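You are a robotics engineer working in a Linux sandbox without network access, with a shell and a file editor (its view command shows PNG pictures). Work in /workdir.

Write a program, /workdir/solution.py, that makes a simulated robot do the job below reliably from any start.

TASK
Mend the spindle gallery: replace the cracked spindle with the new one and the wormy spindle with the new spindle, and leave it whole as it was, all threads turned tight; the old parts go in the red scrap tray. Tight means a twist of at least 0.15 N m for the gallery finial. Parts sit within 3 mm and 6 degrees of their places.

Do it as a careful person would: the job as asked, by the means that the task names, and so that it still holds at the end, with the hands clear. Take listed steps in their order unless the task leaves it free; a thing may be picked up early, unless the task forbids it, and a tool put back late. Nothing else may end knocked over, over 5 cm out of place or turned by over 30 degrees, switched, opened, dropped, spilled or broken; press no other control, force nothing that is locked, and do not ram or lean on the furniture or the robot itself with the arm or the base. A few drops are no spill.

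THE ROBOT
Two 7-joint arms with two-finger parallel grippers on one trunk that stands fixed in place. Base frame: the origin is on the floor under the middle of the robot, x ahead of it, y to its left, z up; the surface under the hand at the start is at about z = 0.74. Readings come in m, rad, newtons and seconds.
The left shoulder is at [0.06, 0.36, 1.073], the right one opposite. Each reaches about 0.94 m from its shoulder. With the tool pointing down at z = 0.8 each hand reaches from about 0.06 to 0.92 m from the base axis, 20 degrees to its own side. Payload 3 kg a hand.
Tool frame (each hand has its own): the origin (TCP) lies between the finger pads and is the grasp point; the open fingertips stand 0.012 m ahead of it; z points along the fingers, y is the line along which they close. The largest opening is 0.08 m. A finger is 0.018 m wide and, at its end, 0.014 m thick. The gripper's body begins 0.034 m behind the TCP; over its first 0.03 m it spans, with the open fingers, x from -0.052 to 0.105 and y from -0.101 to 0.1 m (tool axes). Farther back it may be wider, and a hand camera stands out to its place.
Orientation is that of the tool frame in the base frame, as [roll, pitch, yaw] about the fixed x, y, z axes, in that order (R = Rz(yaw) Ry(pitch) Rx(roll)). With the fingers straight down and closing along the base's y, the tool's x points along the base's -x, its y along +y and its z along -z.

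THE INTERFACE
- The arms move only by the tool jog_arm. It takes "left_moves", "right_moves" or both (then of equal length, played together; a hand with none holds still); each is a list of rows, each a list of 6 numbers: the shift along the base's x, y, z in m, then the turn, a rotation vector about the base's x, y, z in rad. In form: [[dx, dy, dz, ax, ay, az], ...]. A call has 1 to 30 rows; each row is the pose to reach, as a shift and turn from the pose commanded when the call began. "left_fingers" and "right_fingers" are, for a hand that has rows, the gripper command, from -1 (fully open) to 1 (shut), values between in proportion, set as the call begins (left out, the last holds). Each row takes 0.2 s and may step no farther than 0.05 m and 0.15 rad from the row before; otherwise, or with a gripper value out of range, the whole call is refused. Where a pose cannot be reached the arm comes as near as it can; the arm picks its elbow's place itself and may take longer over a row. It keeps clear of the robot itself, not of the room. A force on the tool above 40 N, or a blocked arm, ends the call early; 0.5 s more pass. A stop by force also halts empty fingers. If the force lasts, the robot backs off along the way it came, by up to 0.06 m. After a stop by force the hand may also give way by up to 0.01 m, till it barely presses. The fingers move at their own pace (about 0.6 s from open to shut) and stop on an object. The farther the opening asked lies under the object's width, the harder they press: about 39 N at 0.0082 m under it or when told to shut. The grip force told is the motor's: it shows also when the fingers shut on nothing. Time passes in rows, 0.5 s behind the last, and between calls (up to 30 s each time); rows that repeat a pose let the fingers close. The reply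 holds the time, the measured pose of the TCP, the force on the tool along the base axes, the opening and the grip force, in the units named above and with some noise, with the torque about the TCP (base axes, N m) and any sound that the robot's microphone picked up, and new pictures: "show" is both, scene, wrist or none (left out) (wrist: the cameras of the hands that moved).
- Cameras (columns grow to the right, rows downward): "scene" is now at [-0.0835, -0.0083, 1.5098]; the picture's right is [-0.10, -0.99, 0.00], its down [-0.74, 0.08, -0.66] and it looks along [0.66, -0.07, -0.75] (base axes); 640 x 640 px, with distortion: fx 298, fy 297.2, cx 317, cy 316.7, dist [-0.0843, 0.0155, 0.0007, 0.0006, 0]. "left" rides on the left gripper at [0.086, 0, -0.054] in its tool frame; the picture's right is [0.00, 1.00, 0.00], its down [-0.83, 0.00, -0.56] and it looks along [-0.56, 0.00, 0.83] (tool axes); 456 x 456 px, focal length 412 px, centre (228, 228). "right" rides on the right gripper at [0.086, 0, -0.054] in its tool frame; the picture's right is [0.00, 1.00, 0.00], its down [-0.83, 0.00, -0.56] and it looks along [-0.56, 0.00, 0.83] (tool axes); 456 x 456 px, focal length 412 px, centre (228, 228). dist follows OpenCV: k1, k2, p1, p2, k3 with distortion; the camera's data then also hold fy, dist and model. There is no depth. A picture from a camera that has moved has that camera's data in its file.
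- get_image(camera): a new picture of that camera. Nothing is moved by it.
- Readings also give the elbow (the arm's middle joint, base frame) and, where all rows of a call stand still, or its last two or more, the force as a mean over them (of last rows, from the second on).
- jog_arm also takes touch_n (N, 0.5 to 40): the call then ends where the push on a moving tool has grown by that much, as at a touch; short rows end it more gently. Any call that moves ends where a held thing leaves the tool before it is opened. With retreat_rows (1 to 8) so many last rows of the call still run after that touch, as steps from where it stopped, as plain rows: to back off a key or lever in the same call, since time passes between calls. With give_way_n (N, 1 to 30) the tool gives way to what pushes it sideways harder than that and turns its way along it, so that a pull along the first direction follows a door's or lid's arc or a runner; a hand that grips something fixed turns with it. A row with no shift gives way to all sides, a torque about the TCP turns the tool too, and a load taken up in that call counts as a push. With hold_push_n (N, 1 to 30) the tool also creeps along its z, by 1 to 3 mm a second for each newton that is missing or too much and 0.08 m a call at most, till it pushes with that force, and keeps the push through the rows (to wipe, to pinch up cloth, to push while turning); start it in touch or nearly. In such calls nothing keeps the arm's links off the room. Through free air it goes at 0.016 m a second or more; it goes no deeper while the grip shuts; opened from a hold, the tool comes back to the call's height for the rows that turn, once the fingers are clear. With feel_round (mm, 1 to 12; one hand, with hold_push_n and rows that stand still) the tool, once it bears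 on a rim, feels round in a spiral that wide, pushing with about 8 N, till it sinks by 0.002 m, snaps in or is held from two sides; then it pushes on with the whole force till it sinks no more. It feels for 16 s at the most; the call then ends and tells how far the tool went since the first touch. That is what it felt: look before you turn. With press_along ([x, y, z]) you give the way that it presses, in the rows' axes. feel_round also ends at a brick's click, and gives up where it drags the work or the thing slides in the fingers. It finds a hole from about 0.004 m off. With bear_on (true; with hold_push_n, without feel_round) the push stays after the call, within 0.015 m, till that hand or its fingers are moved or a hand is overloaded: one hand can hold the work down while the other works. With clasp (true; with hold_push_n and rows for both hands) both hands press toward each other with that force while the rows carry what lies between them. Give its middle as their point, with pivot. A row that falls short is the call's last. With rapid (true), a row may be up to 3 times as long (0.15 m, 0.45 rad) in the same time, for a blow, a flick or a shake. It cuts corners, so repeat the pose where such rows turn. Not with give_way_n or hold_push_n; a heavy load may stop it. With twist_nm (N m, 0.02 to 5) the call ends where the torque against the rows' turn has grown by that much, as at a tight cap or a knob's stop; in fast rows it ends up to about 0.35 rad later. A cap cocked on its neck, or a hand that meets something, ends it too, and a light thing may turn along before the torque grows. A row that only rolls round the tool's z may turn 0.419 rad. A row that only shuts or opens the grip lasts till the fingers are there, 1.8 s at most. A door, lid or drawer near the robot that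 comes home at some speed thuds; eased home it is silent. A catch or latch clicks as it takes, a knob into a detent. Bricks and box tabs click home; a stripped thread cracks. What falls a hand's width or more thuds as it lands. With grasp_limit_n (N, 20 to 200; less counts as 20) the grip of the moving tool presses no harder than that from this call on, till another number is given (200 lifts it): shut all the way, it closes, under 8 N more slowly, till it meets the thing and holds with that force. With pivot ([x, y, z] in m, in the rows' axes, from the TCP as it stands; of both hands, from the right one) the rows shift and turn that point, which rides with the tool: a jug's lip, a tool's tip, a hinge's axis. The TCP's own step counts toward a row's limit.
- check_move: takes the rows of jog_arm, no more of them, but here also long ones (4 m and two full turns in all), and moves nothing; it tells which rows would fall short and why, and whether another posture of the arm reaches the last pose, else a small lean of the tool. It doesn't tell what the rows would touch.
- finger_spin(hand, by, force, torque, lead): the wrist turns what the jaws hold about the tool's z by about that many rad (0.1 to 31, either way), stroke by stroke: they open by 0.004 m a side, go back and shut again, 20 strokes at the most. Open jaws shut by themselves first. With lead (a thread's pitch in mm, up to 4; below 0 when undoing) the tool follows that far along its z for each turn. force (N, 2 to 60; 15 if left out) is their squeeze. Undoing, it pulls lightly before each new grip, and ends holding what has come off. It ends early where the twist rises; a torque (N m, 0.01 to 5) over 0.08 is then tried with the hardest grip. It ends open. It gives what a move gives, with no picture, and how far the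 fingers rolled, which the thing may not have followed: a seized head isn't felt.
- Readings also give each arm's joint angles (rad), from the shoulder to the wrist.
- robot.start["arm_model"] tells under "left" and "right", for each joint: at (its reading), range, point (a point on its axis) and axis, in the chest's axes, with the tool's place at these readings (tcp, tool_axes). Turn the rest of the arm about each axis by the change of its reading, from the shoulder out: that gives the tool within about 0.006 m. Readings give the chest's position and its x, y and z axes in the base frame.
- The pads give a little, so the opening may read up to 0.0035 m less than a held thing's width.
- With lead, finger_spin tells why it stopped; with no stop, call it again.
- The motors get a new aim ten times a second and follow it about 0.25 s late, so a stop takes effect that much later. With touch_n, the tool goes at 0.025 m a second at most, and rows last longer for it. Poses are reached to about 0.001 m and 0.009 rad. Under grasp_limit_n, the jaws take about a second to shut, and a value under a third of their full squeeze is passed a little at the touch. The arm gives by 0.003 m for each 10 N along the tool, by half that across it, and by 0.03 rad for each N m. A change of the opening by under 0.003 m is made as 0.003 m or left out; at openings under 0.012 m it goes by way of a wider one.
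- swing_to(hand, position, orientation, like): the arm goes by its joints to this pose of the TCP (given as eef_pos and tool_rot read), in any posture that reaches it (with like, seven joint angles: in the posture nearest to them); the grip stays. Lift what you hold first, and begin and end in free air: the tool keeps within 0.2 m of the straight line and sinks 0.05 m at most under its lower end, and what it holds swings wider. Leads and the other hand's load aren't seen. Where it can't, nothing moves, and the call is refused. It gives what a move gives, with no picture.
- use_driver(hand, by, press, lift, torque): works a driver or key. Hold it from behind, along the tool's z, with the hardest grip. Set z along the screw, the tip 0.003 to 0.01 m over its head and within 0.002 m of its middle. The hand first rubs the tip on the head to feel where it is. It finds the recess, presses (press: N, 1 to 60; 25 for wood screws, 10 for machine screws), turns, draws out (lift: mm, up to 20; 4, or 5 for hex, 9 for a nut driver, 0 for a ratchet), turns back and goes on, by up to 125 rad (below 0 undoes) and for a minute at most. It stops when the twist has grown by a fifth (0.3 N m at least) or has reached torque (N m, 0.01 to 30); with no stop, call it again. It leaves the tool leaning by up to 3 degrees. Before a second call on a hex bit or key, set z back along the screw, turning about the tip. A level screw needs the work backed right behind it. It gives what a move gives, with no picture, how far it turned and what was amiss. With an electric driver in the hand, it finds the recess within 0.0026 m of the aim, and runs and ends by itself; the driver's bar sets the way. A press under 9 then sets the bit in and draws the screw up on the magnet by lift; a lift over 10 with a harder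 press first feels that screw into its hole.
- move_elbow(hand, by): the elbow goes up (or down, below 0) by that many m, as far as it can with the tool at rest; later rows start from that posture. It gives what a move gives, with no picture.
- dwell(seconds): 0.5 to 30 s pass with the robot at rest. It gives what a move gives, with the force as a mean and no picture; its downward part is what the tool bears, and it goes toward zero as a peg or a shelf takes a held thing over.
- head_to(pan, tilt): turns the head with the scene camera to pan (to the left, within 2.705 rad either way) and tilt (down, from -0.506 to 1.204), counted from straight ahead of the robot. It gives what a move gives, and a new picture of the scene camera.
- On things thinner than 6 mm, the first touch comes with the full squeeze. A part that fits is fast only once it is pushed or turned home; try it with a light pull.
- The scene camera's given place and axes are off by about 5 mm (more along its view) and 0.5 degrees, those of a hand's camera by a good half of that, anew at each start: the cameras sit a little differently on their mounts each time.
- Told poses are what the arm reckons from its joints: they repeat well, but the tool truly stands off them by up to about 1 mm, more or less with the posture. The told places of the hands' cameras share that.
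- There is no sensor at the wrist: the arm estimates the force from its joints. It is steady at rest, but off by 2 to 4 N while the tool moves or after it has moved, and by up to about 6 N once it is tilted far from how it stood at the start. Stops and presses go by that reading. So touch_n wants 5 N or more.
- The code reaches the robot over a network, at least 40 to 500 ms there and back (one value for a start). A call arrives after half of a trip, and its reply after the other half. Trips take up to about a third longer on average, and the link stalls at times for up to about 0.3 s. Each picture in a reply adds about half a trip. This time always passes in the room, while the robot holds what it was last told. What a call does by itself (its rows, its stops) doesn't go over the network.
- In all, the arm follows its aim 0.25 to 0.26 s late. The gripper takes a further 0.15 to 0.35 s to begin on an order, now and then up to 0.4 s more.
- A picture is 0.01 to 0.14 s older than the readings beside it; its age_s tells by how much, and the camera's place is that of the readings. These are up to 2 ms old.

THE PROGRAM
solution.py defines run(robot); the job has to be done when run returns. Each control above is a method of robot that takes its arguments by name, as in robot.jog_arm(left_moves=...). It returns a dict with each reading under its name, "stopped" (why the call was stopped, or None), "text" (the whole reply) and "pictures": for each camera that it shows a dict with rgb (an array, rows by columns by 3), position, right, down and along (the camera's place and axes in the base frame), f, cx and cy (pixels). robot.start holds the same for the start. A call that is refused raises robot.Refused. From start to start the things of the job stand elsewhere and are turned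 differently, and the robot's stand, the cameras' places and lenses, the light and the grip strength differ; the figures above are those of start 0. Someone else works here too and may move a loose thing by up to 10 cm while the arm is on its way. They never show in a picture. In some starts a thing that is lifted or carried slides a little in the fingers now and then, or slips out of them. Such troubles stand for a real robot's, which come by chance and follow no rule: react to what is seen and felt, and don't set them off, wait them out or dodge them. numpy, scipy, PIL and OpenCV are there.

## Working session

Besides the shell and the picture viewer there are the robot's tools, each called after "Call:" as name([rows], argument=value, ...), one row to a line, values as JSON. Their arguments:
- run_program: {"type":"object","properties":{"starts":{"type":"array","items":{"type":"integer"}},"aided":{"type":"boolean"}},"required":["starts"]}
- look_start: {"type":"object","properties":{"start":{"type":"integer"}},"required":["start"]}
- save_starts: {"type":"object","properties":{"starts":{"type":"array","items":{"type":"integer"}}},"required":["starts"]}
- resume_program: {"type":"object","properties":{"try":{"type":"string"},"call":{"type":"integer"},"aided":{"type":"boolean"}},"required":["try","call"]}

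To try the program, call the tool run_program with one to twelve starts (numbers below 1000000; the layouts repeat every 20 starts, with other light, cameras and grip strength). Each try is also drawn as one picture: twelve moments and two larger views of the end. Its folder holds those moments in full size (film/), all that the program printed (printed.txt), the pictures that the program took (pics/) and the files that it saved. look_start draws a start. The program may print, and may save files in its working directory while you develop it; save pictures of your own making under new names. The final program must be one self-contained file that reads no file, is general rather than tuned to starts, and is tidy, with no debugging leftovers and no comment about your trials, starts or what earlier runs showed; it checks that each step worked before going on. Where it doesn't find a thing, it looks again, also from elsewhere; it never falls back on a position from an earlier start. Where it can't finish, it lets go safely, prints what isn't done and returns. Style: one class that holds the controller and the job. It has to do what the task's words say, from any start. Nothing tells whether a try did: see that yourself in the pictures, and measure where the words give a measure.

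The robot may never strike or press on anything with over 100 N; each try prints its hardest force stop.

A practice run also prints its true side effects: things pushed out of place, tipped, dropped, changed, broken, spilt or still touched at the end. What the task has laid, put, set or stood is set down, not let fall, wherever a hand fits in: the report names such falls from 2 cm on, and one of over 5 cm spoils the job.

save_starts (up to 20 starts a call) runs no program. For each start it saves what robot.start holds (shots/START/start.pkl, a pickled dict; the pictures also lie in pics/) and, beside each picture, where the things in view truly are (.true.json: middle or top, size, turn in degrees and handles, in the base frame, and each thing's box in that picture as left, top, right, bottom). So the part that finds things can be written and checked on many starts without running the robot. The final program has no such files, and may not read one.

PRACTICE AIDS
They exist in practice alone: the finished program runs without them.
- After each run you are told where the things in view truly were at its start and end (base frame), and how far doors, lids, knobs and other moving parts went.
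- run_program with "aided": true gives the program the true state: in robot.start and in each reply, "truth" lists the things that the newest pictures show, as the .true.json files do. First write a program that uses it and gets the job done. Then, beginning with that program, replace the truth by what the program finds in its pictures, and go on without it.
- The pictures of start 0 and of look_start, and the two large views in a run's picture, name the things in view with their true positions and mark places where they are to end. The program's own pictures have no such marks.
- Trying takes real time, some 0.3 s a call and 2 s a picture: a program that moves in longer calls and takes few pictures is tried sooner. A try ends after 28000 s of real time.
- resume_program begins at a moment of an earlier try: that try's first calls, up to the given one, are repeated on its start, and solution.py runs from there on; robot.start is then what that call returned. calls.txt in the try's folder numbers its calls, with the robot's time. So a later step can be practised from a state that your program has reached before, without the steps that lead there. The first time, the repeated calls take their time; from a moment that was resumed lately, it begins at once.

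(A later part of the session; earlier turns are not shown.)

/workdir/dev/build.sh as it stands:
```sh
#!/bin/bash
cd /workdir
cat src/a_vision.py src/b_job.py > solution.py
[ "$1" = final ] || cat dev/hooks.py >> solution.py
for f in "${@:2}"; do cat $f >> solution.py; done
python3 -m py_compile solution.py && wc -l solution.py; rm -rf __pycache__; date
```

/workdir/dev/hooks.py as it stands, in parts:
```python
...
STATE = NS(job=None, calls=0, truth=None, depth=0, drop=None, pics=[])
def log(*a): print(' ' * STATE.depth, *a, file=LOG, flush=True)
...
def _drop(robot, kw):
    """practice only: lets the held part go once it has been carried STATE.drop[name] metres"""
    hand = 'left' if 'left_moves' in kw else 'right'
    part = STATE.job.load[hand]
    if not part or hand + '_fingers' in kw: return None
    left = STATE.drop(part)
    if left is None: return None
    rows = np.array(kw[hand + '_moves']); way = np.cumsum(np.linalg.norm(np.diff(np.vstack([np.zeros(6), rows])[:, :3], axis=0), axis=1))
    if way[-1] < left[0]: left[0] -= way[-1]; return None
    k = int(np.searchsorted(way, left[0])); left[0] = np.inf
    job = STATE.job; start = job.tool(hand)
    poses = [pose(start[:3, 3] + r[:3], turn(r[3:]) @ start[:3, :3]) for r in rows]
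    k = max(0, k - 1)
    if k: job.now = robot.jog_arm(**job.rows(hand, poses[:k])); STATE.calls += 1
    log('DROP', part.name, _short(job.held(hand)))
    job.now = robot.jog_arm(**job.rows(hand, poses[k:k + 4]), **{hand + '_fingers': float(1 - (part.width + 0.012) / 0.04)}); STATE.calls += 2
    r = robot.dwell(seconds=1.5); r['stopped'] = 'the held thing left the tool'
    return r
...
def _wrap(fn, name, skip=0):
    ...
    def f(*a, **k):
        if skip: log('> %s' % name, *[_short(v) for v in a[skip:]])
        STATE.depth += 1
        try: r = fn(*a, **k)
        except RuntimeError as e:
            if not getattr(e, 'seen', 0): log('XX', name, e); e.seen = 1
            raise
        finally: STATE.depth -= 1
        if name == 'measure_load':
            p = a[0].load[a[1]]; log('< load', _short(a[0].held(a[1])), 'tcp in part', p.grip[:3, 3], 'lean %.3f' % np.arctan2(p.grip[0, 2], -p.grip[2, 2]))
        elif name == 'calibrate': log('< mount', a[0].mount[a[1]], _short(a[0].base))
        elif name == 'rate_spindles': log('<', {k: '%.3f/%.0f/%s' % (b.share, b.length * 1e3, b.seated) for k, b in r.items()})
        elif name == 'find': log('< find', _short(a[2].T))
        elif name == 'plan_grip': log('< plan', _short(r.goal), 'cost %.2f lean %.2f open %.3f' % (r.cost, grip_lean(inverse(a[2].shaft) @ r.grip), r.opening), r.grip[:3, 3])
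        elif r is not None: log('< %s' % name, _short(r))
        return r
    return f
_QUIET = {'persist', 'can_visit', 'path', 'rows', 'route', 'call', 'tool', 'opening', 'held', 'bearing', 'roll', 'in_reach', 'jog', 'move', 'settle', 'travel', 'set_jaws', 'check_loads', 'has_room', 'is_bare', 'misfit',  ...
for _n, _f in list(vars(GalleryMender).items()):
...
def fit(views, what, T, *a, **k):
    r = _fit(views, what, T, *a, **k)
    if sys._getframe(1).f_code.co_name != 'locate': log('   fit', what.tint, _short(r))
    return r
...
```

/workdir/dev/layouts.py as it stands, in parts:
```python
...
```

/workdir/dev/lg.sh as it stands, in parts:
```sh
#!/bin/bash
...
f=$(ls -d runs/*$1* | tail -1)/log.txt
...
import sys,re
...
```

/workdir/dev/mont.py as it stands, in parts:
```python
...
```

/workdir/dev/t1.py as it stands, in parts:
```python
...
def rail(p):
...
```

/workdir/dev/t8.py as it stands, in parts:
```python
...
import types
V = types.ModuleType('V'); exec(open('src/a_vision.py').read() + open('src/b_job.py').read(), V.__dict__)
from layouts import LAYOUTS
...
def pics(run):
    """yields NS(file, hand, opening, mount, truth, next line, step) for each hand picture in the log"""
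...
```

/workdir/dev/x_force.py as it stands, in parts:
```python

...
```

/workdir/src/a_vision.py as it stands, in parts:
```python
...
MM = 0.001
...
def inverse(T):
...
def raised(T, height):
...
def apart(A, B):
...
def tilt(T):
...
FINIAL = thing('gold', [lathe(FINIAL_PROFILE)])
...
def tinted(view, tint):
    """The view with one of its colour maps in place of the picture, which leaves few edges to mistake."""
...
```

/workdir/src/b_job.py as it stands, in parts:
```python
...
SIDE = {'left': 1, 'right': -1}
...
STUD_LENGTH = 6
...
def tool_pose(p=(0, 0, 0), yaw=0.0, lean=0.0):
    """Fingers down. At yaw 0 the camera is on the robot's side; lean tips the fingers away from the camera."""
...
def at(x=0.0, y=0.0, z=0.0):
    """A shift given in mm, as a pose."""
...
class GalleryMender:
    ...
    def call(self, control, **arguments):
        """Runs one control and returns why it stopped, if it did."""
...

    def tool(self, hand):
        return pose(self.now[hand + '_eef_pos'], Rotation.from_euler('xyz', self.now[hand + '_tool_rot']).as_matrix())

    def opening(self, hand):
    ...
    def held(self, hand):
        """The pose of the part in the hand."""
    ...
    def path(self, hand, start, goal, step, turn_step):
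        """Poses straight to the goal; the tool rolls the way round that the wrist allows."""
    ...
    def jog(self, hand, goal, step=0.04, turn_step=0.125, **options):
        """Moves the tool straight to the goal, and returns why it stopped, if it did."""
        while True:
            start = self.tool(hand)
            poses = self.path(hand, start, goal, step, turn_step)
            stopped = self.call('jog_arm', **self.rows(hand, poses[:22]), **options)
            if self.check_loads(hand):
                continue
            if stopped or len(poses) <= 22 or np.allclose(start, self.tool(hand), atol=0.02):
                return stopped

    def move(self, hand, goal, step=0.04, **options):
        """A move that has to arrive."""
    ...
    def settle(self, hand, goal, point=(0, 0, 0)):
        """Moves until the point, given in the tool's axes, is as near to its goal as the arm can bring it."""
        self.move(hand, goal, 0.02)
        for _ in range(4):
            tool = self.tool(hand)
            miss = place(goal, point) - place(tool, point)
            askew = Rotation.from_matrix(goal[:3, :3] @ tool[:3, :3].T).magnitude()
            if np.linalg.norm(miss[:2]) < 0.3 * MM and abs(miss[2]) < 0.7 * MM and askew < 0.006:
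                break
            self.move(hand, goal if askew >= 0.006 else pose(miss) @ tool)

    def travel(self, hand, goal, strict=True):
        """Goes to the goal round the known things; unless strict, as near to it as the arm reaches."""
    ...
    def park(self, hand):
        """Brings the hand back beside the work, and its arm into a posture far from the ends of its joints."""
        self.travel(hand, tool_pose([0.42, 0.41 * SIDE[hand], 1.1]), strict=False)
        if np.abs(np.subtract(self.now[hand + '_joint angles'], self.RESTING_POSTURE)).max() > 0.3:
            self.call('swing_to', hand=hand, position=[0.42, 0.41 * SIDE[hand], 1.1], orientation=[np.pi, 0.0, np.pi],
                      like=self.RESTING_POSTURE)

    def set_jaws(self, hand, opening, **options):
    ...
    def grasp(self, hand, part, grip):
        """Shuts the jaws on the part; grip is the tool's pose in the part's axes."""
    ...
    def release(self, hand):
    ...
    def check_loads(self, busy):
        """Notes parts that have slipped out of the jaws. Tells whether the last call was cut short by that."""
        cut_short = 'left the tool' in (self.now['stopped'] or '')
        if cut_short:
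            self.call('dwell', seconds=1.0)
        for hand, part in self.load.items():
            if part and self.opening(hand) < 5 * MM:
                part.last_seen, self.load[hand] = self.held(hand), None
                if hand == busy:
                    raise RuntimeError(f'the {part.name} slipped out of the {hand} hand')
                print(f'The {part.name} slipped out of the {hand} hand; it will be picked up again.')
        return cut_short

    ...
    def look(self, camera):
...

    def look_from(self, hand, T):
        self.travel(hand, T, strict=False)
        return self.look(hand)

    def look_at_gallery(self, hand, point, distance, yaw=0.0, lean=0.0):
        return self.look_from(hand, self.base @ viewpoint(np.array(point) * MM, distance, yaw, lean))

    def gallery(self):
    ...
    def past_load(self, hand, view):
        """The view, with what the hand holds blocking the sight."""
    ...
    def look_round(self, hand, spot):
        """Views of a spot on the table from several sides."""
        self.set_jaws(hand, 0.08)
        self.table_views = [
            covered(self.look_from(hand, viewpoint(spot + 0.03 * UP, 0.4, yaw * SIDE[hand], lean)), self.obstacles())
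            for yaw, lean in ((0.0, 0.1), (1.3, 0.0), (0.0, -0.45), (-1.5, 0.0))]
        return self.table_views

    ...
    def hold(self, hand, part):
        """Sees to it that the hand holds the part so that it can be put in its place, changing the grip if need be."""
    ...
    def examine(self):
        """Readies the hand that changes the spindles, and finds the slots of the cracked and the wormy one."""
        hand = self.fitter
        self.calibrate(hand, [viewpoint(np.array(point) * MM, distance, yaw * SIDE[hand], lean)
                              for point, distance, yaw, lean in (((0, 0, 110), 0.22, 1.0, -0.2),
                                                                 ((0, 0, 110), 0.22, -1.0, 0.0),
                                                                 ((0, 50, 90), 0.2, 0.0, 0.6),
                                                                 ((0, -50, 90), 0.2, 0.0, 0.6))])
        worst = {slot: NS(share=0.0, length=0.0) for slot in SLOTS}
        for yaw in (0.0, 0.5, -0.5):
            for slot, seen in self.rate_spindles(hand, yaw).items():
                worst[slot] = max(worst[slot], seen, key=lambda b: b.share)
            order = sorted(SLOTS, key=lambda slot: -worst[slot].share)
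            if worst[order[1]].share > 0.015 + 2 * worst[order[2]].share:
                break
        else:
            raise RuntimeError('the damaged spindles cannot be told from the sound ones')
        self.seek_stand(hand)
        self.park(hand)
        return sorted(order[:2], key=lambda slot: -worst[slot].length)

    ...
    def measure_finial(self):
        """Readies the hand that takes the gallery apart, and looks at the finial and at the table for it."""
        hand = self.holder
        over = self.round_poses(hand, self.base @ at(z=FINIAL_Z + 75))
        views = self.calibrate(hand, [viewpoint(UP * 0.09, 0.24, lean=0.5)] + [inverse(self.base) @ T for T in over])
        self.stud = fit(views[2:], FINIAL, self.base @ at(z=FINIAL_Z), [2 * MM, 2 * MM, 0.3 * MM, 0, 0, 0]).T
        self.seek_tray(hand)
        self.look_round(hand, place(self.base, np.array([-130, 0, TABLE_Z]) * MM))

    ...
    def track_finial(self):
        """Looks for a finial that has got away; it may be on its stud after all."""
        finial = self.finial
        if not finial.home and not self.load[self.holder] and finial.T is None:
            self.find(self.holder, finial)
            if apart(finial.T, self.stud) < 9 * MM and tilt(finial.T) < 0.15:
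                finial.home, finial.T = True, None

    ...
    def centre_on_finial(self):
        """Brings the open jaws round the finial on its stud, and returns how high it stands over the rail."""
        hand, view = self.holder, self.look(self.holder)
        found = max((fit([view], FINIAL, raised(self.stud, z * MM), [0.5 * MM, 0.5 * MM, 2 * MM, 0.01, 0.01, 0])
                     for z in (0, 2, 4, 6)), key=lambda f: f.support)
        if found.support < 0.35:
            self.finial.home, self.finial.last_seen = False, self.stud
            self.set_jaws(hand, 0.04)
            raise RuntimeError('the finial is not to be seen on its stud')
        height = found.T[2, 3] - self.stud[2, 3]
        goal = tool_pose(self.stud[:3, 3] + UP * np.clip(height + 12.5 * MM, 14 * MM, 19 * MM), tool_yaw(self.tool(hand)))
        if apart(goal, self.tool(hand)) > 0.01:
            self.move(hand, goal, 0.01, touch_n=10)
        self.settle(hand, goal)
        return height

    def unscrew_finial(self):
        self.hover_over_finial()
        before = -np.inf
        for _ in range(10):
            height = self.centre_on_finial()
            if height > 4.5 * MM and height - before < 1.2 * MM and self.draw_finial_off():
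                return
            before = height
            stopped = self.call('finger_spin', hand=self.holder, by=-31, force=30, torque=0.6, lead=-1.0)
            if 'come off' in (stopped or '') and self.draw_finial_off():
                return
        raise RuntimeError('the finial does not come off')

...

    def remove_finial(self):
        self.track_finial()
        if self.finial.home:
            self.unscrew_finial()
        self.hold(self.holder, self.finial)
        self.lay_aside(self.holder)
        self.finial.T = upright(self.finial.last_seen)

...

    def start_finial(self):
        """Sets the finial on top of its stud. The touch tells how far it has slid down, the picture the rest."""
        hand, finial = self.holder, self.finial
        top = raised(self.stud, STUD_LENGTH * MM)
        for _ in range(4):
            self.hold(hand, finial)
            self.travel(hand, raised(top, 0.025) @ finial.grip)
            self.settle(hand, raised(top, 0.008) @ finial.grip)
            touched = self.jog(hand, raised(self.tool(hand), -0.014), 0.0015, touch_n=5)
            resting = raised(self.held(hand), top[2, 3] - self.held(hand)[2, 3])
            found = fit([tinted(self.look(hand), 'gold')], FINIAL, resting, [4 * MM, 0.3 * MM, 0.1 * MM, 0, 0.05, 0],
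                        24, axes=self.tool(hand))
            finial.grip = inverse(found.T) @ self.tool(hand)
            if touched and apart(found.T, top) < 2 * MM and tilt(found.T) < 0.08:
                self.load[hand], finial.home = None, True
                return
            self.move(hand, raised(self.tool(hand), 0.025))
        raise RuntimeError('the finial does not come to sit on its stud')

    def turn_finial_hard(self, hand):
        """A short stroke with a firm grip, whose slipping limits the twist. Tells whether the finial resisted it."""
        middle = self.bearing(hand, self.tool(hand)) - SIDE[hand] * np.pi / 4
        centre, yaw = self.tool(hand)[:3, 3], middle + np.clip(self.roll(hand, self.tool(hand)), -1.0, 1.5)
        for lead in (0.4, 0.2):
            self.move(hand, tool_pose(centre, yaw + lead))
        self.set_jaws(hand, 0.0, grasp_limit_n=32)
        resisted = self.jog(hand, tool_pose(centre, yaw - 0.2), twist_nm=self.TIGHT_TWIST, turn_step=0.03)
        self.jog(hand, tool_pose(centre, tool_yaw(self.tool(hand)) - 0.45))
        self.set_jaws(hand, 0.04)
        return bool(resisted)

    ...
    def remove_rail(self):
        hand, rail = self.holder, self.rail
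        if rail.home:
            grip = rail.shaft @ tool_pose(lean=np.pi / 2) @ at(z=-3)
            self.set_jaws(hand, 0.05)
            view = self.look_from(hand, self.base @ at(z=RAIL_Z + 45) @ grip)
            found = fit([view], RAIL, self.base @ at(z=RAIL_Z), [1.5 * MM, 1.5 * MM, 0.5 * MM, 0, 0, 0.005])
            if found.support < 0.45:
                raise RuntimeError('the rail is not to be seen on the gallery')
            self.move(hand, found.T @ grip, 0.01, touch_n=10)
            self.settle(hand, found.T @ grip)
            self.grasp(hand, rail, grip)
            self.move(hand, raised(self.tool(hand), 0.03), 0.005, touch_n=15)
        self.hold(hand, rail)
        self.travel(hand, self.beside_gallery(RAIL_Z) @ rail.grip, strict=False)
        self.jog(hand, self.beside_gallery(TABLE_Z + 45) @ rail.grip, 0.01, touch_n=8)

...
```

```bash
cd /workdir && dev/lg.sh 019_start67 '> scrap_spindle wormy' 600 1 'wormy|scrap' | grep 'XX\|DROP\|> [a-z]\|< [a-z]\|pic' | sed -n '15,42p' | cut -c1-170
```

```text
  > lay_in_tray
   #356 pic left | wormy sp [.629, -.09, .77] y-76 t61; red scrap tray [.506, -.134, .757] y-103 t0
  > measure_load left ns
    fit wood <[ .5691 -.0924 .7989] h-.2 t.6> s.31 c.11
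    fit wood <[ .5802 -.0924 .7863] h-.1 t13.5> s.31 c.22
    fit wood <[ .5749 -.0923 .7909] h-.1 t12.9> s.30 c.21
    fit wood <[ .5528 -.093  .801 ] h-.2 t22.5> s.30 c.13
    fit wood <[ .5864 -.0929 .7916] h-.1 t13.9> s.26 c.05
    fit wood <[ .5842 -.0926 .79 ] h-.1 t13.5> s.25 c.07
    fit wood <[ .5828 -.0925 .7886] h-.1 t13.1> s.31 c.08
    fit wood <[ .5805 -.0926 .7878] h-.1 t12.6> s.28 c.12
    fit wood <[ .5802 -.0924 .7863] h-.1 t12.9> s.30 c.24
    fit wood <[ .5796 -.0919 .785 ] h-.1 t14.2> s.31 c.15
    fit wood <[ .5768 -.0923 .7835] h-.1 t12.7> s.23 c.08
    fit wood <[ .5755 -.0922 .7827] h-.1 t14.9> s.26 c.10
    fit wood <[ .5743 -.0922 .7814] h-.1 t13.2> s.21 c.03
  < load <[ .5696 -.0922 .7991] h-.2 t.1> tcp in part [.  .  .083] lean .700
  > tray_pose left
  < tray_pose <[ .5099 -.1909 .7794] h62.4 t148.5>
   #360 pic left | wormy sp [.629, -.09, .77] y-76 t61; red scrap tray [.506, -.134, .757] y-103 t0
  > release left
  > find left wormy spindle
  > look_round left [ .5466 -.121  .7397]
    #366 pic left | wormy sp [.629, -.09, .77] y-76 t61; red scrap tray [.506, -.134, .757] y-103 t0
    #369 pic left | wormy sp [.629, -.09, .77] y-76 t61; red scrap tray [.506, -.134, .757] y-103 t0
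    #372 pic left | wormy sp [.629, -.09, .77] y-76 t61; red scrap tray [.506, -.134, .757] y-103 t0
    #375 pic left | wormy sp [.629, -.09, .77] y-76 t61; red scrap tray [.506, -.134, .757] y-103 t0
  < look_round [4]
```

```bash
cd /workdir && dev/lg.sh 019_start67 '#375 ' 300 1 'wormy|scrap' | grep 'XX\|DROP\|> [a-z]\|< [a-z]\|pic' | sed -n '3,30p' | cut -c1-150; cat > dev/pf.py <<'EOF'
exec(open('dev/t8.py').read())
run = sorted(glob.glob('runs/*%s*' % sys.argv[1]))[-1]; want = list(map(int, sys.argv[2:]))
print(*[p.file for p in pics(run) if p.call in want])
EOF
```

```text
    fit wood <[ .4562 -.1667 .7266] h29.4 t34.9> s.20 c.30
    fit wood <[ .4551 -.1658 .7255] h29.4 t35.3> s.36 c.29
    fit wood <[ .4925 -.1464 .7829] h29.4 t143.9> s.28 c.44
    fit wood <[ .4922 -.1468 .7831] h29.4 t144.8> s.38 c.37
    fit wood <[ .4769 -.1456 .7317] h30.3 t31.7> s.25 c.41
    fit wood <[ .4765 -.1443 .7295] h30.3 t31.3> s.45 c.39
    fit wood <[ .5073 -.1272 .7934] h30.3 t151.9> s.35 c.50
    fit wood <[ .5067 -.1272 .7901] h30.3 t153.1> s.48 c.49
    fit wood <[ .587 -.1091 .7831] h-146.5 t158.6> s.34 c.49
    fit wood <[ .5868 -.1082 .7835] h-146.5 t157.4> s.43 c.36
    fit wood <[ .6167 -.0893 .712 ] h-146.6 t27.8> s.25 c.26
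    fit wood <[ .6174 -.0909 .7127] h-146.6 t28.1> s.44 c.30
    fit wood <[ .4899 -.1562 .8042] h-124.4 t123.5> s.18 c.45
    fit wood <[ .4895 -.1558 .8016] h-124.4 t123.0> s.35 c.49
    fit wood <[ .5287 -.0955 .7569] h-124.4 t55.7> s.18 c.41
    fit wood <[ .529 -.0944 .7559] h-124.5 t57.9> s.36 c.41
  > look_round left [ .3466 -.121  .7397]
    #379 pic left | wormy sp [.629, -.09, .77] y-76 t61; red scrap tray [.506, -.134, .757] y-103 t0
    #382 pic left | wormy sp [.629, -.09, .77] y-76 t61; red scrap tray [.506, -.134, .757] y-103 t0
    #385 pic left | wormy sp [.629, -.09, .77] y-76 t61; red scrap tray [.506, -.134, .757] y-103 t0
    #388 pic left | wormy sp [.629, -.09, .77] y-76 t61; red scrap tray [.506, -.134, .757] y-103 t0
  < look_round [4]
    fit wood <[ .4704 -.1603 .7609] h45.5 t87.9> s.59 c.76
    fit wood <[ .469 -.1605 .7569] h-131.1 t92.4> s.88 c.97
    fit wood <[ .5274 -.0989 .7621] h-131.0 t80.0> s.40 c.63
    fit wood <[ .5267 -.0987 .7618] h-131.2 t81.4> s.39 c.60
    fit wood <[ .5016 -.1164 .7392] h-78.6 t14.5> s.28 c.32
    fit wood <[ .4988 -.1182 .7379] h-78.6 t13.8> s.35 c.26
```

```bash
cd /workdir && dev/lg.sh 019_start67 '#388 ' 400 1 'wormy|scrap|cracked' | grep 'XX\|DROP\|> [a-z]\|< [a-z]' | sed -n '2,22p' | cut -c1-150; python3 dev/mont.py /tmp/a.png 4 0.7 $(python3 dev/pf.py 019_start67 366 369 372 375); grep -c . runs/019_start67/log.txt; grep '> find left cracked' -A60 runs/019_start67/log.txt | grep -m1 '< find'
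```

```text
    fit wood <[ .4704 -.1603 .7609] h45.5 t87.9> s.59 c.76
    fit wood <[ .469 -.1605 .7569] h-131.1 t92.4> s.88 c.97
    fit wood <[ .5274 -.0989 .7621] h-131.0 t80.0> s.40 c.63
    fit wood <[ .5267 -.0987 .7618] h-131.2 t81.4> s.39 c.60
    fit wood <[ .5016 -.1164 .7392] h-78.6 t14.5> s.28 c.32
    fit wood <[ .4988 -.1182 .7379] h-78.6 t13.8> s.35 c.26
    fit wood <[ .5084 -.14  .8182] h-78.6 t165.5> s.28 c.43
    fit wood <[ .5083 -.1397 .8162] h-78.6 t166.2> s.38 c.35
    fit wood <[ .5873 -.1064 .7687] h-143.7 t148.5> s.26 c.48
    fit wood <[ .5873 -.1056 .7681] h-143.8 t148.8> s.42 c.43
    fit wood <[ .6186 -.0853 .6962] h-144.0 t24.9> s.13 c.19
    fit wood <[ .6185 -.0842 .6963] h-144.0 t25.2> s.38 c.27
    fit wood <[ .4715 -.1738 .8055] h-131.3 t100.1> s.21 c.37
    fit wood <[ .4709 -.1739 .8049] h-131.3 t99.6> s.35 c.39
    fit wood <[ .5271 -.1118 .7966] h47.5 t93.9> s.11 c.25
    fit wood <[ .5274 -.112  .7965] h47.5 t94.4> s.27 c.24
  > look_round left [ .5466 -.321  .7397]
  < look_round [4]
    fit wood <[ .45  -.1685 .7176] h25.8 t33.6> s.30 c.28
    fit wood <[ .4494 -.1685 .7146] h25.8 t33.0> s.34 c.24
    fit wood <[ .4863 -.1512 .7918] h25.8 t148.7> s.21 c.39
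1456
   < find <[ 0.4689 -0.1604  0.7558] h-133.5 t91.1>
```

View /tmp/a.png

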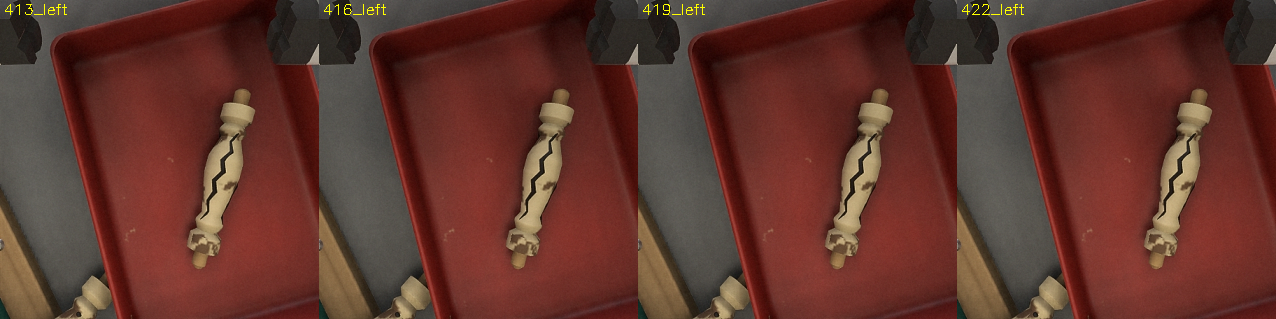

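```bash
cd /workdir && grep -E '#(357|358|359|362|364|365|367|368) ' runs/019_start67/log.txt | cut -c1-520 | sed 's/ F \[[^]]*\] Tz [^ ]*//'; grep -c 'out of reach, app' runs/019_*/log.txt | tr '\n' ' '
```

```text
      #358 787.4s jog_ l n19  -> [0.51, -0.1902, 0.8298] [-3.135, -0.552, 1.084] o 0.0307 0.0 q [0.6, 1.1, 0.7, 1.1, -1.1, 1.6, -0.7]
      #359 790.1s jog_ l n6 {'touch_n': 6} -> [0.5102, -0.1908, 0.7792] [3.14, -0.55, 1.091] o 0.0307 0.0 q [0.6, 1.2, 0.7, 1.1, -1.1, 1.5, -0.7]
      #362 792.7s jog_ l n4  -> [0.5101, -0.1907, 0.8294] [3.14, -0.55, 1.091] o 0.0307 0.0 q [0.6, 1.1, 0.7, 1.1, -1.1, 1.5, -0.7]
       #364 795.1s jog_ l n3  -> [0.5104, -0.1907, 0.8385] [3.14, -0.55, 1.091] o 0.0799 0.1 q [0.6, 1.1, 0.7, 1.1, -1.1, 1.6, -0.7] !! left hand out of reach, approached as far as the arm can: row 1 (row 1: the arm would meet the other arm; short by 0.022 m and 0.0 rad)
       #365 795.9s jog_ l n18  -> [0.5098, -0.1907, 0.8394] [3.14, -0.55, 1.091] o 0.0799 0.0 q [0.6, 1.1, 0.7, 1.1, -1.1, 1.6, -0.7] !! left hand out of reach, approached as far as the arm can: row 1 (row 1: the arm would meet the other arm; short by 0.013 m and 0.105 rad)
       #367 797.0s jog_ l n3  -> [0.5097, -0.1907, 0.8392] [3.14, -0.55, 1.091] o 0.0799 0.1 q [0.6, 1.1, 0.7, 1.1, -1.1, 1.6, -0.7] !! left hand out of reach, approached as far as the arm can: row 1 (row 1: the arm would meet the other arm; short by 0.027 m and 0.0 rad)
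       #368 797.9s jog_ l n22  -> [0.5097, -0.1907, 0.8392] [3.14, -0.55, 1.091] o 0.0799 0.0 q [0.6, 1.1, 0.7, 1.1, -1.1, 1.6, -0.7] !! left hand out of reach, approached as far as the arm can: row 1 (row 1: the arm would meet the other arm; short by 0.008 m and 0.122 rad)
runs/019_start60/log.txt:3 runs/019_start61/log.txt:10 runs/019_start63/log.txt:0 runs/019_start64/log.txt:65 runs/019_start67/log.txt:73 runs/019_start68/log.txt:20 runs/019_start69/log.txt:6 runs/019_start70/log.txt:0 
```

```bash
cd /workdir && cat > dev/fk.py <<'EOF'
import pickle, numpy as np, re, sys, glob
from scipy.spatial.transform import Rotation as R
S = pickle.load(open('shots/0/start.pkl', 'rb'))
def fk(hand, q):
    m = S['arm_model'][hand]; P = [np.array(p) for p in m['point']] + [np.array(m['tcp'])]; A = [np.array(a) for a in m['axis']]
    for i in range(7):
        r = R.from_rotvec(A[i] * (q[i] - m['at'][i]))
        for j in range(i + 1, 8): P[j] = P[i] + r.apply(P[j] - P[i])
        for j in range(i + 1, 7): A[j] = r.apply(A[j])
    return np.array(P) + S['chest position']
if __name__ == '__main__':
    print('ranges', np.round(S['arm_model']['right']['range'], 2).tolist())
    for f in sorted(glob.glob(sys.argv[1] + '/log.txt')):
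        t = open(f).read(); t0 = t[:t.index('> scrap_spindle')]
        q = eval(re.findall(r'jog_ r .* q (\[.*?\])', t0)[-1]); P = fk('right', q)
        print(f[5:16], 'R', q, 'elbow', P[3].round(2), 'wrist', P[5].round(2), 'meets', t.count('meet the other arm'))
    print(fk('left', [0.6, 1.1, 0.7, 1.1, -1.1, 1.6, -0.7]).round(2)[[3, 5, 7]].tolist())
EOF
python3 dev/fk.py 'runs/019_*'; python3 dev/fk.py 'runs/017_start4[03]' | grep start; grep -h 'out of reach, app' runs/019_start6[48]/log.txt | sed 's/.*!! //' | cut -c60-110 | sed 's/row [0-9]*//g; s/;.*//; s/([-0-9. ]*.*//' | sort | uniq -c | sort -rn | head -5
```

```text
ranges [[-2.86, 2.86], [-1.73, 1.73], [-2.86, 2.86], [0.1, 3.04], [-2.86, 2.86], [-0.58, 3.12], [-3.65, 2.08]]
019_start60 R [-0.4, 0.7, 0.1, 1.8, -0.1, 0.6, -1.8] elbow [ 0.31 -0.46  1.26] wrist [ 0.59 -0.53  1.  ] meets 0
019_start61 R [-0.5, 0.7, 0.1, 1.8, -0.1, 0.7, -1.9] elbow [ 0.3  -0.48  1.26] wrist [ 0.57 -0.59  1.  ] meets 0
019_start63 R [-0.6, 0.7, 0.2, 1.8, -0.2, 0.7, -1.8] elbow [ 0.29 -0.5   1.26] wrist [ 0.57 -0.6   1.01] meets 0
019_start64 R [-0.4, 0.6, 0.1, 2.1, -0.1, 0.5, -1.7] elbow [ 0.29 -0.45  1.29] wrist [ 0.52 -0.51  0.98] meets 0
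019_start67 R [-2.7, -1.1, 2.2, 1.7, 1.1, 1.0, -2.5] elbow [ 0.36 -0.29  1.17] wrist [ 0.62 -0.52  0.98] meets 65
019_start68 R [-0.5, 0.6, 0.1, 2.0, -0.1, 0.6, -1.9] elbow [ 0.28 -0.47  1.29] wrist [ 0.53 -0.57  1.  ] meets 0
019_start69 R [-0.5, 0.9, 0.1, 1.5, -0.1, 0.8, -1.8] elbow [ 0.33 -0.5   1.21] wrist [ 0.62 -0.62  0.98] meets 0
019_start70 R [-0.5, 0.6, 0.1, 2.0, -0.1, 0.5, -1.8] elbow [ 0.28 -0.47  1.29] wrist [ 0.53 -0.57  1.  ] meets 0
[[0.29, 0.14, 1.16], [0.44, -0.21, 1.06], [0.53, -0.18, 0.86]]
017_start43 R [-0.6, 0.5, 0.2, 1.8, -0.1, 0.9, -1.9] elbow [ 0.25 -0.47  1.31] wrist [ 0.57 -0.6   1.12] meets 0
     79 ow 1 
      4 ow 2 
      1 ow 6 
      1 ow 12 
```

```bash
cd /workdir && for s in 61 64 68 69; do grep 'out of reach, app' runs/019_start$s/log.txt | sed 's/ *\(#[0-9]*\) [0-9.]*s jog_ \(.\) \(n[0-9]*\).*-> \(\[[^]]*\]\) \(\[[^]]*\]\).* q \(\[[^]]*\]\).*can: /\1 \2 \3 \4 \5 \6 /' | awk 'NR%12==1' | cut -c1-220 | head -4; done
```

```text
#302 r n12 [0.6566, -0.7607, 1.0693] [-3.017, -0.276, 2.707] [-0.7, 1.1, 0.5, 0.4, -0.6, 2.0, -0.1] row 9 (row 9: the arm is stretched; short by 0.011 m and 0.105 rad)
#221 l n22 [0.4035, -0.0549, 0.9628] [2.752, -0.101, 0.662] [1.4, 0.4, -0.6, 1.9, -2.9, -0.6, 1.3] row 12 (row 12: joint 5, 6 at its end (1 is at the shoulder); short by 0.005 m and 0.14 rad)
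#234 l n22 [0.4031, -0.0679, 0.9848] [2.714, 0.127, 1.101] [1.5, 0.4, -0.7, 1.9, -2.8, -0.6, 1.8] row 1 (row 1: joint 5, 6 at its end (1 is at the shoulder); short by 0.005 m and 0.087 rad)
#251 l n22 [0.3918, -0.0758, 0.996] [2.746, 0.244, 1.32] [1.5, 0.3, -0.7, 1.9, -2.9, -0.6, 2.1] row 1 (row 1: joint 5, 6, 7 at its end (1 is at the shoulder); short by 0.007 m and 0.105 rad)
#273 l n22 [0.3933, -0.0649, 0.9944] [2.836, 0.37, 1.609] [1.7, 0.4, -1.0, 1.9, -2.6, -0.6, 2.1] row 1 (row 1: joint 6, 7 at its end (1 is at the shoulder); short by 0.004 m and 0.07 rad)
#206 l n22 [0.4085, -0.1618, 0.9418] [2.855, -0.384, 0.021] [2.9, -1.4, -1.6, 2.1, -1.9, 1.3, -1.3] row 6 (row 6: joint 1 at its end (1 is at the shoulder); short by 0.004 m and 0.087 rad)
#218 l n22 [0.407, -0.1586, 0.956] [2.772, -0.237, 0.41] [2.9, -1.3, -1.5, 2.1, -1.8, 1.3, -0.9] row 1 (row 1: joint 1 at its end (1 is at the shoulder); short by 0.005 m and 0.087 rad)
#170 l n11 [0.5344, -0.2713, 1.0416] [-3.121, 0.011, -2.201] [1.0, 1.1, -0.2, 0.5, 0.2, 1.6, 1.8] row 9 (row 9: the arm is stretched; short by 0.019 m and 0.122 rad)
```

```bash
cd /workdir && python3 - <<'EOF'
s = open('src/b_job.py').read()
def sub(a, b):
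    global s
    assert s.count(a) == 1, (a, s.count(a))
    s = s.replace(a, b)
def swap(name, nxt, new):
    global s
    a = s.index('    def %s(' % name); b = s.index(nxt, a)
    s = s[:a] + new + s[b:]
sub("            if part and self.opening(hand) < 5 * MM:\n", "            if part and (self.opening(hand) < 4 * MM or self.now[hand + '_gripper_force'] < 3):\n")
sub('''            if stopped or len(poses) <= 22 or np.allclose(start, self.tool(hand), atol=0.02):
''', '''            if stopped or len(poses) <= 22 or apart(self.tool(hand), poses[21]) > 0.005 or self.fell_short():
''')
sub('''            start = self.tool(hand)
            poses = self.path(hand, start, goal, step, turn_step)
''', '''            poses = self.path(hand, self.tool(hand), goal, step, turn_step)
''')
sub('''    def tool(self, hand):
''', '''    def fell_short(self):
        return 'out of reach' in self.now['text']

    def tool(self, hand):
''')
sub('''                break
            self.move(hand, goal if askew''', '''                break
            if np.linalg.norm(self.now[hand + '_ft_force']) > 14:
                raise RuntimeError(f'the {hand} hand bears on something')
            self.move(hand, goal if askew''')
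sub('''        self.travel(hand, tool_pose([0.42, 0.41 * SIDE[hand], 1.1]), strict=False)
        if np.abs(np.subtract(self.now[hand + '_joint angles'], self.RESTING_POSTURE)).max() > 0.3:
            self.call('swing_to', hand=hand, position=[0.42, 0.41 * SIDE[hand], 1.1], orientation=[np.pi, 0.0, np.pi],
                      like=self.RESTING_POSTURE)
''', '''        spot = [0.42, 0.41 * SIDE[hand], 1.1]
        self.travel(hand, tool_pose(spot), strict=False)
        if self.tool(hand)[2, 3] < 1.0:
            self.jog(hand, raised(self.tool(hand), spot[2] - self.tool(hand)[2, 3]))
        if np.abs(np.subtract(self.now[hand + '_joint angles'], self.RESTING_POSTURE)).max() > 0.3:
            self.call('swing_to', hand=hand, position=spot, orientation=[np.pi, 0.0, np.pi], like=self.RESTING_POSTURE)
''')
sub('''    def look_from(self, hand, T):
        self.travel(hand, T, strict=False)
''', '''    def look_from(self, hand, T):
        """A view from tool pose T or near it. An arm that winds itself up on the way starts afresh."""
        self.travel(hand, T, strict=False)
        if self.fell_short() and 'at its end' in self.now['text'] and not self.load[hand]:
            self.park(hand)
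            self.travel(hand, T, strict=False)
''')
sub('''        """Views of a spot on the table from several sides."""
''', '''        """Views of a spot on the table from several sides."""
        self.park(hand)
''')
sub('''            if apart(finial.T, self.stud) < 9 * MM and tilt(finial.T) < 0.15:
''', '''            off = finial.T[:3, 3] - self.stud[:3, 3]
            if np.hypot(*off[:2]) < 8 * MM and off[2] > -0.01 and tilt(finial.T) < 0.25:
''')
sub('''        hand = self.holder
        self.set_jaws(hand, 0.04)
        self.travel(hand, self.round_poses''', '''        hand = self.holder
        self.park(hand)
        self.set_jaws(hand, 0.04)
        self.travel(hand, self.round_poses''')
sub("        if found.support < 0.35:\n            self.finial.home", "        if found.support < 0.35 or found.contrast < 0.3:\n            self.finial.home")
sub("for z in (0, 2, 4, 6)), key=lambda f: f.support)", "for z in (0, 2, 4, 6)), key=lambda f: f.support * f.contrast)")
swap('draw_finial_off', '    def remove_finial', '''    def lift_finial(self):
        """Lifts the held finial a little and tells whether the gallery stayed behind; if not, lets it down again."""
        hand, start = self.holder, self.tool(self.holder)
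        caught = self.jog(hand, raised(start, 0.006), 0.002, touch_n=20)
        view = self.past_load(hand, self.look(hand))
        stayed, rose = (fit([view], self.gallery(), raised(self.base, z), [MM, MM, 0.3 * MM, 0.002, 0.002, 0.004])
                        for z in (0, 0.005))
        if not caught and stayed.support > max(rose.support, 0.35):
            self.move(hand, raised(start, 0.02), 0.005, touch_n=10)
            return True
        self.jog(hand, start, 0.002, touch_n=8)
        return False

    def draw_finial_off(self):
        self.grasp(self.holder, self.finial, self.FINIAL_GRIP)
        if self.lift_finial():
            return True
        self.release(self.holder)
        self.finial.home = True
        return False

''')
swap('start_finial', '    def turn_finial_hard', '''    def start_finial(self):
        """Sets the finial on top of its stud. The touch tells how far it has slid down, the picture the rest."""
        hand, finial = self.holder, self.finial
        top = raised(self.stud, STUD_LENGTH * MM)
        for _ in range(4):
            self.hold(hand, finial)
            self.travel(hand, raised(top, 0.025) @ finial.grip)
            self.settle(hand, raised(top, 0.008) @ finial.grip)
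            touched = self.jog(hand, raised(self.tool(hand), -0.014), 0.0015, touch_n=5)
            view, tool = self.look(hand), self.tool(hand)
            resting = raised(self.held(hand), top[2, 3] - self.held(hand)[2, 3])
            rough = fit([tinted(view, 'gold')], FINIAL, resting, [4 * MM, 0.3 * MM, 0.1 * MM, 0, 0.05, 0], 24, tool)
            found = fit([view], FINIAL, rough.T, [2 * MM, 0.3 * MM, 0.1 * MM, 0, 0.03, 0], 4, tool)
            seen = touched and found.contrast > 0.3
            if seen:
                finial.grip = inverse(found.T) @ tool
            if (seen and apart(found.T, top) < 2.5 * MM and tilt(found.T) < 0.08) or not self.lift_finial():
                self.load[hand], finial.home = None, True
                return
        raise RuntimeError('the finial does not come to sit on its stud')

''')
sub('''            grip = rail.shaft @ tool_pose(lean=np.pi / 2) @ at(z=-3)
''', '''            grip = rail.shaft @ tool_pose(lean=np.pi / 2) @ at(z=-3)
            self.park(hand)
''')
sub('''        hand = self.fitter
        self.park(hand)
        grip = self.stance''', '''        hand = self.fitter
        self.park(hand)
        grip = self.stance''')
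open('src/b_job.py', 'w').write(s)
h = open('dev/hooks.py').read()
h = h.replace("elif name == 'plan_grip': log(", "elif name == 'plan_grip' and r: log(")
h = h.replace("    r = robot.dwell(seconds=1.5); r['stopped']", "    r = robot.jog_arm(**{hand + '_moves': [[0.0] * 6] * 4}); r = robot.jog_arm(**{hand + '_moves': [[0.0] * 6], hand + '_fingers': 1.0}); STATE.calls += 1; r['stopped']")
h = h.replace("'check_loads', ", "'check_loads', 'fell_short', ")
open('dev/hooks.py', 'w').write(h)
EOF
grep -h -A12 '> draw_finial_off' runs/019_*/log.txt | grep 'fit teal' | awk '{printf "%s ", $(NF-1)}'; echo; for s in 64 68; do dev/lg.sh 019_start$s '> remove_rail' 3000 1 xx | grep '> find\|< find\|DROP\|< load' | cut -c1-130| head -8; done; grep -h '< {' runs/019_start6[39]/log.txt | cut -c1-200
```

```text
s0.81 s0.52 s0.82 s0.60 s0.86 s0.64 s0.71 s0.35 s0.87 s0.38 s0.83 s0.53 s0.87 s0.40 s0.93 s0.64 
 DROP top rail <[ .6204 -.3292 .9103] h-.1 t.3>
  < load <[.5206 .1188 .8006] h.1 t1.4> tcp in part [.002 .0002 .0831] lean .678
  > find left cracked spindle
  < find <[ .4336 -.0727 .7568] h125.8 t91.4>
  < load <[.6219 .1484 .8009] h.0 t.6> tcp in part [.0002 .0006 .0827] lean .391
  < load <[.6188 .1454 .7921] h.1 t.3> tcp in part [-.0002 .0003 .083 ] lean .398
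  < load <[.5202 .0074 .7999] h.6 t.9> tcp in part [-.001  .0011 .0835] lean .712
  > find left wormy spindle
  DROP cracked spindle <[.5194 .015 .8147] h.1 t.2>
  < load <[.5187 .0149 .8004] h.1 t.2> tcp in part [.  .  .083] lean .700
  > find left cracked spindle
  < find <[.5158 .0158 .7522] h-126.9 t.2>
  < load <[.5155 .0157 .7804] h-86.8 t.9> tcp in part [-.0003 -.0006 .0854] lean .586
  > find left cracked spindle
  < find <[ .5011 -.17  .7551] h130.8 t88.6>
  DROP new spindle <[.4777 .0604 .789 ] h.0 t.3>
  < {-102: '0.000/0/True', -52: '0.099/6/True', 52: '0.000/0/True', 102: '0.177/42/True'}
  < {-102: '0.000/0/True', -52: '0.000/0/True', 52: '0.000/0/True', 102: '0.000/0/True'}
  < {-102: '0.000/0/True', -52: '0.000/0/True', 52: '0.000/0/True', 102: '0.000/0/True'}
  < {-102: '0.000/0/True', -52: '0.061/5/True', 52: '0.000/0/True', 102: '0.136/42/True'}
  < {-102: '0.000/0/True', -52: '0.000/0/True', 52: '0.000/0/True', 102: '0.000/0/True'}
  < {-102: '0.000/0/True', -52: '0.000/0/True', 52: '0.000/0/True', 102: '0.000/0/True'}
```

```bash
cd /workdir && sed -i 's/if not caught and stayed.support > max(rose.support, 0.35):/if not caught and stayed.support > max(rose.support + 0.1, 0.55):/' src/b_job.py && dev/build.sh dev dev/x_force.py && python3 -m pyflakes solution.py 2>/dev/null | head
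```

```text
1640 solution.py
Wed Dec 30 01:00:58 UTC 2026
```

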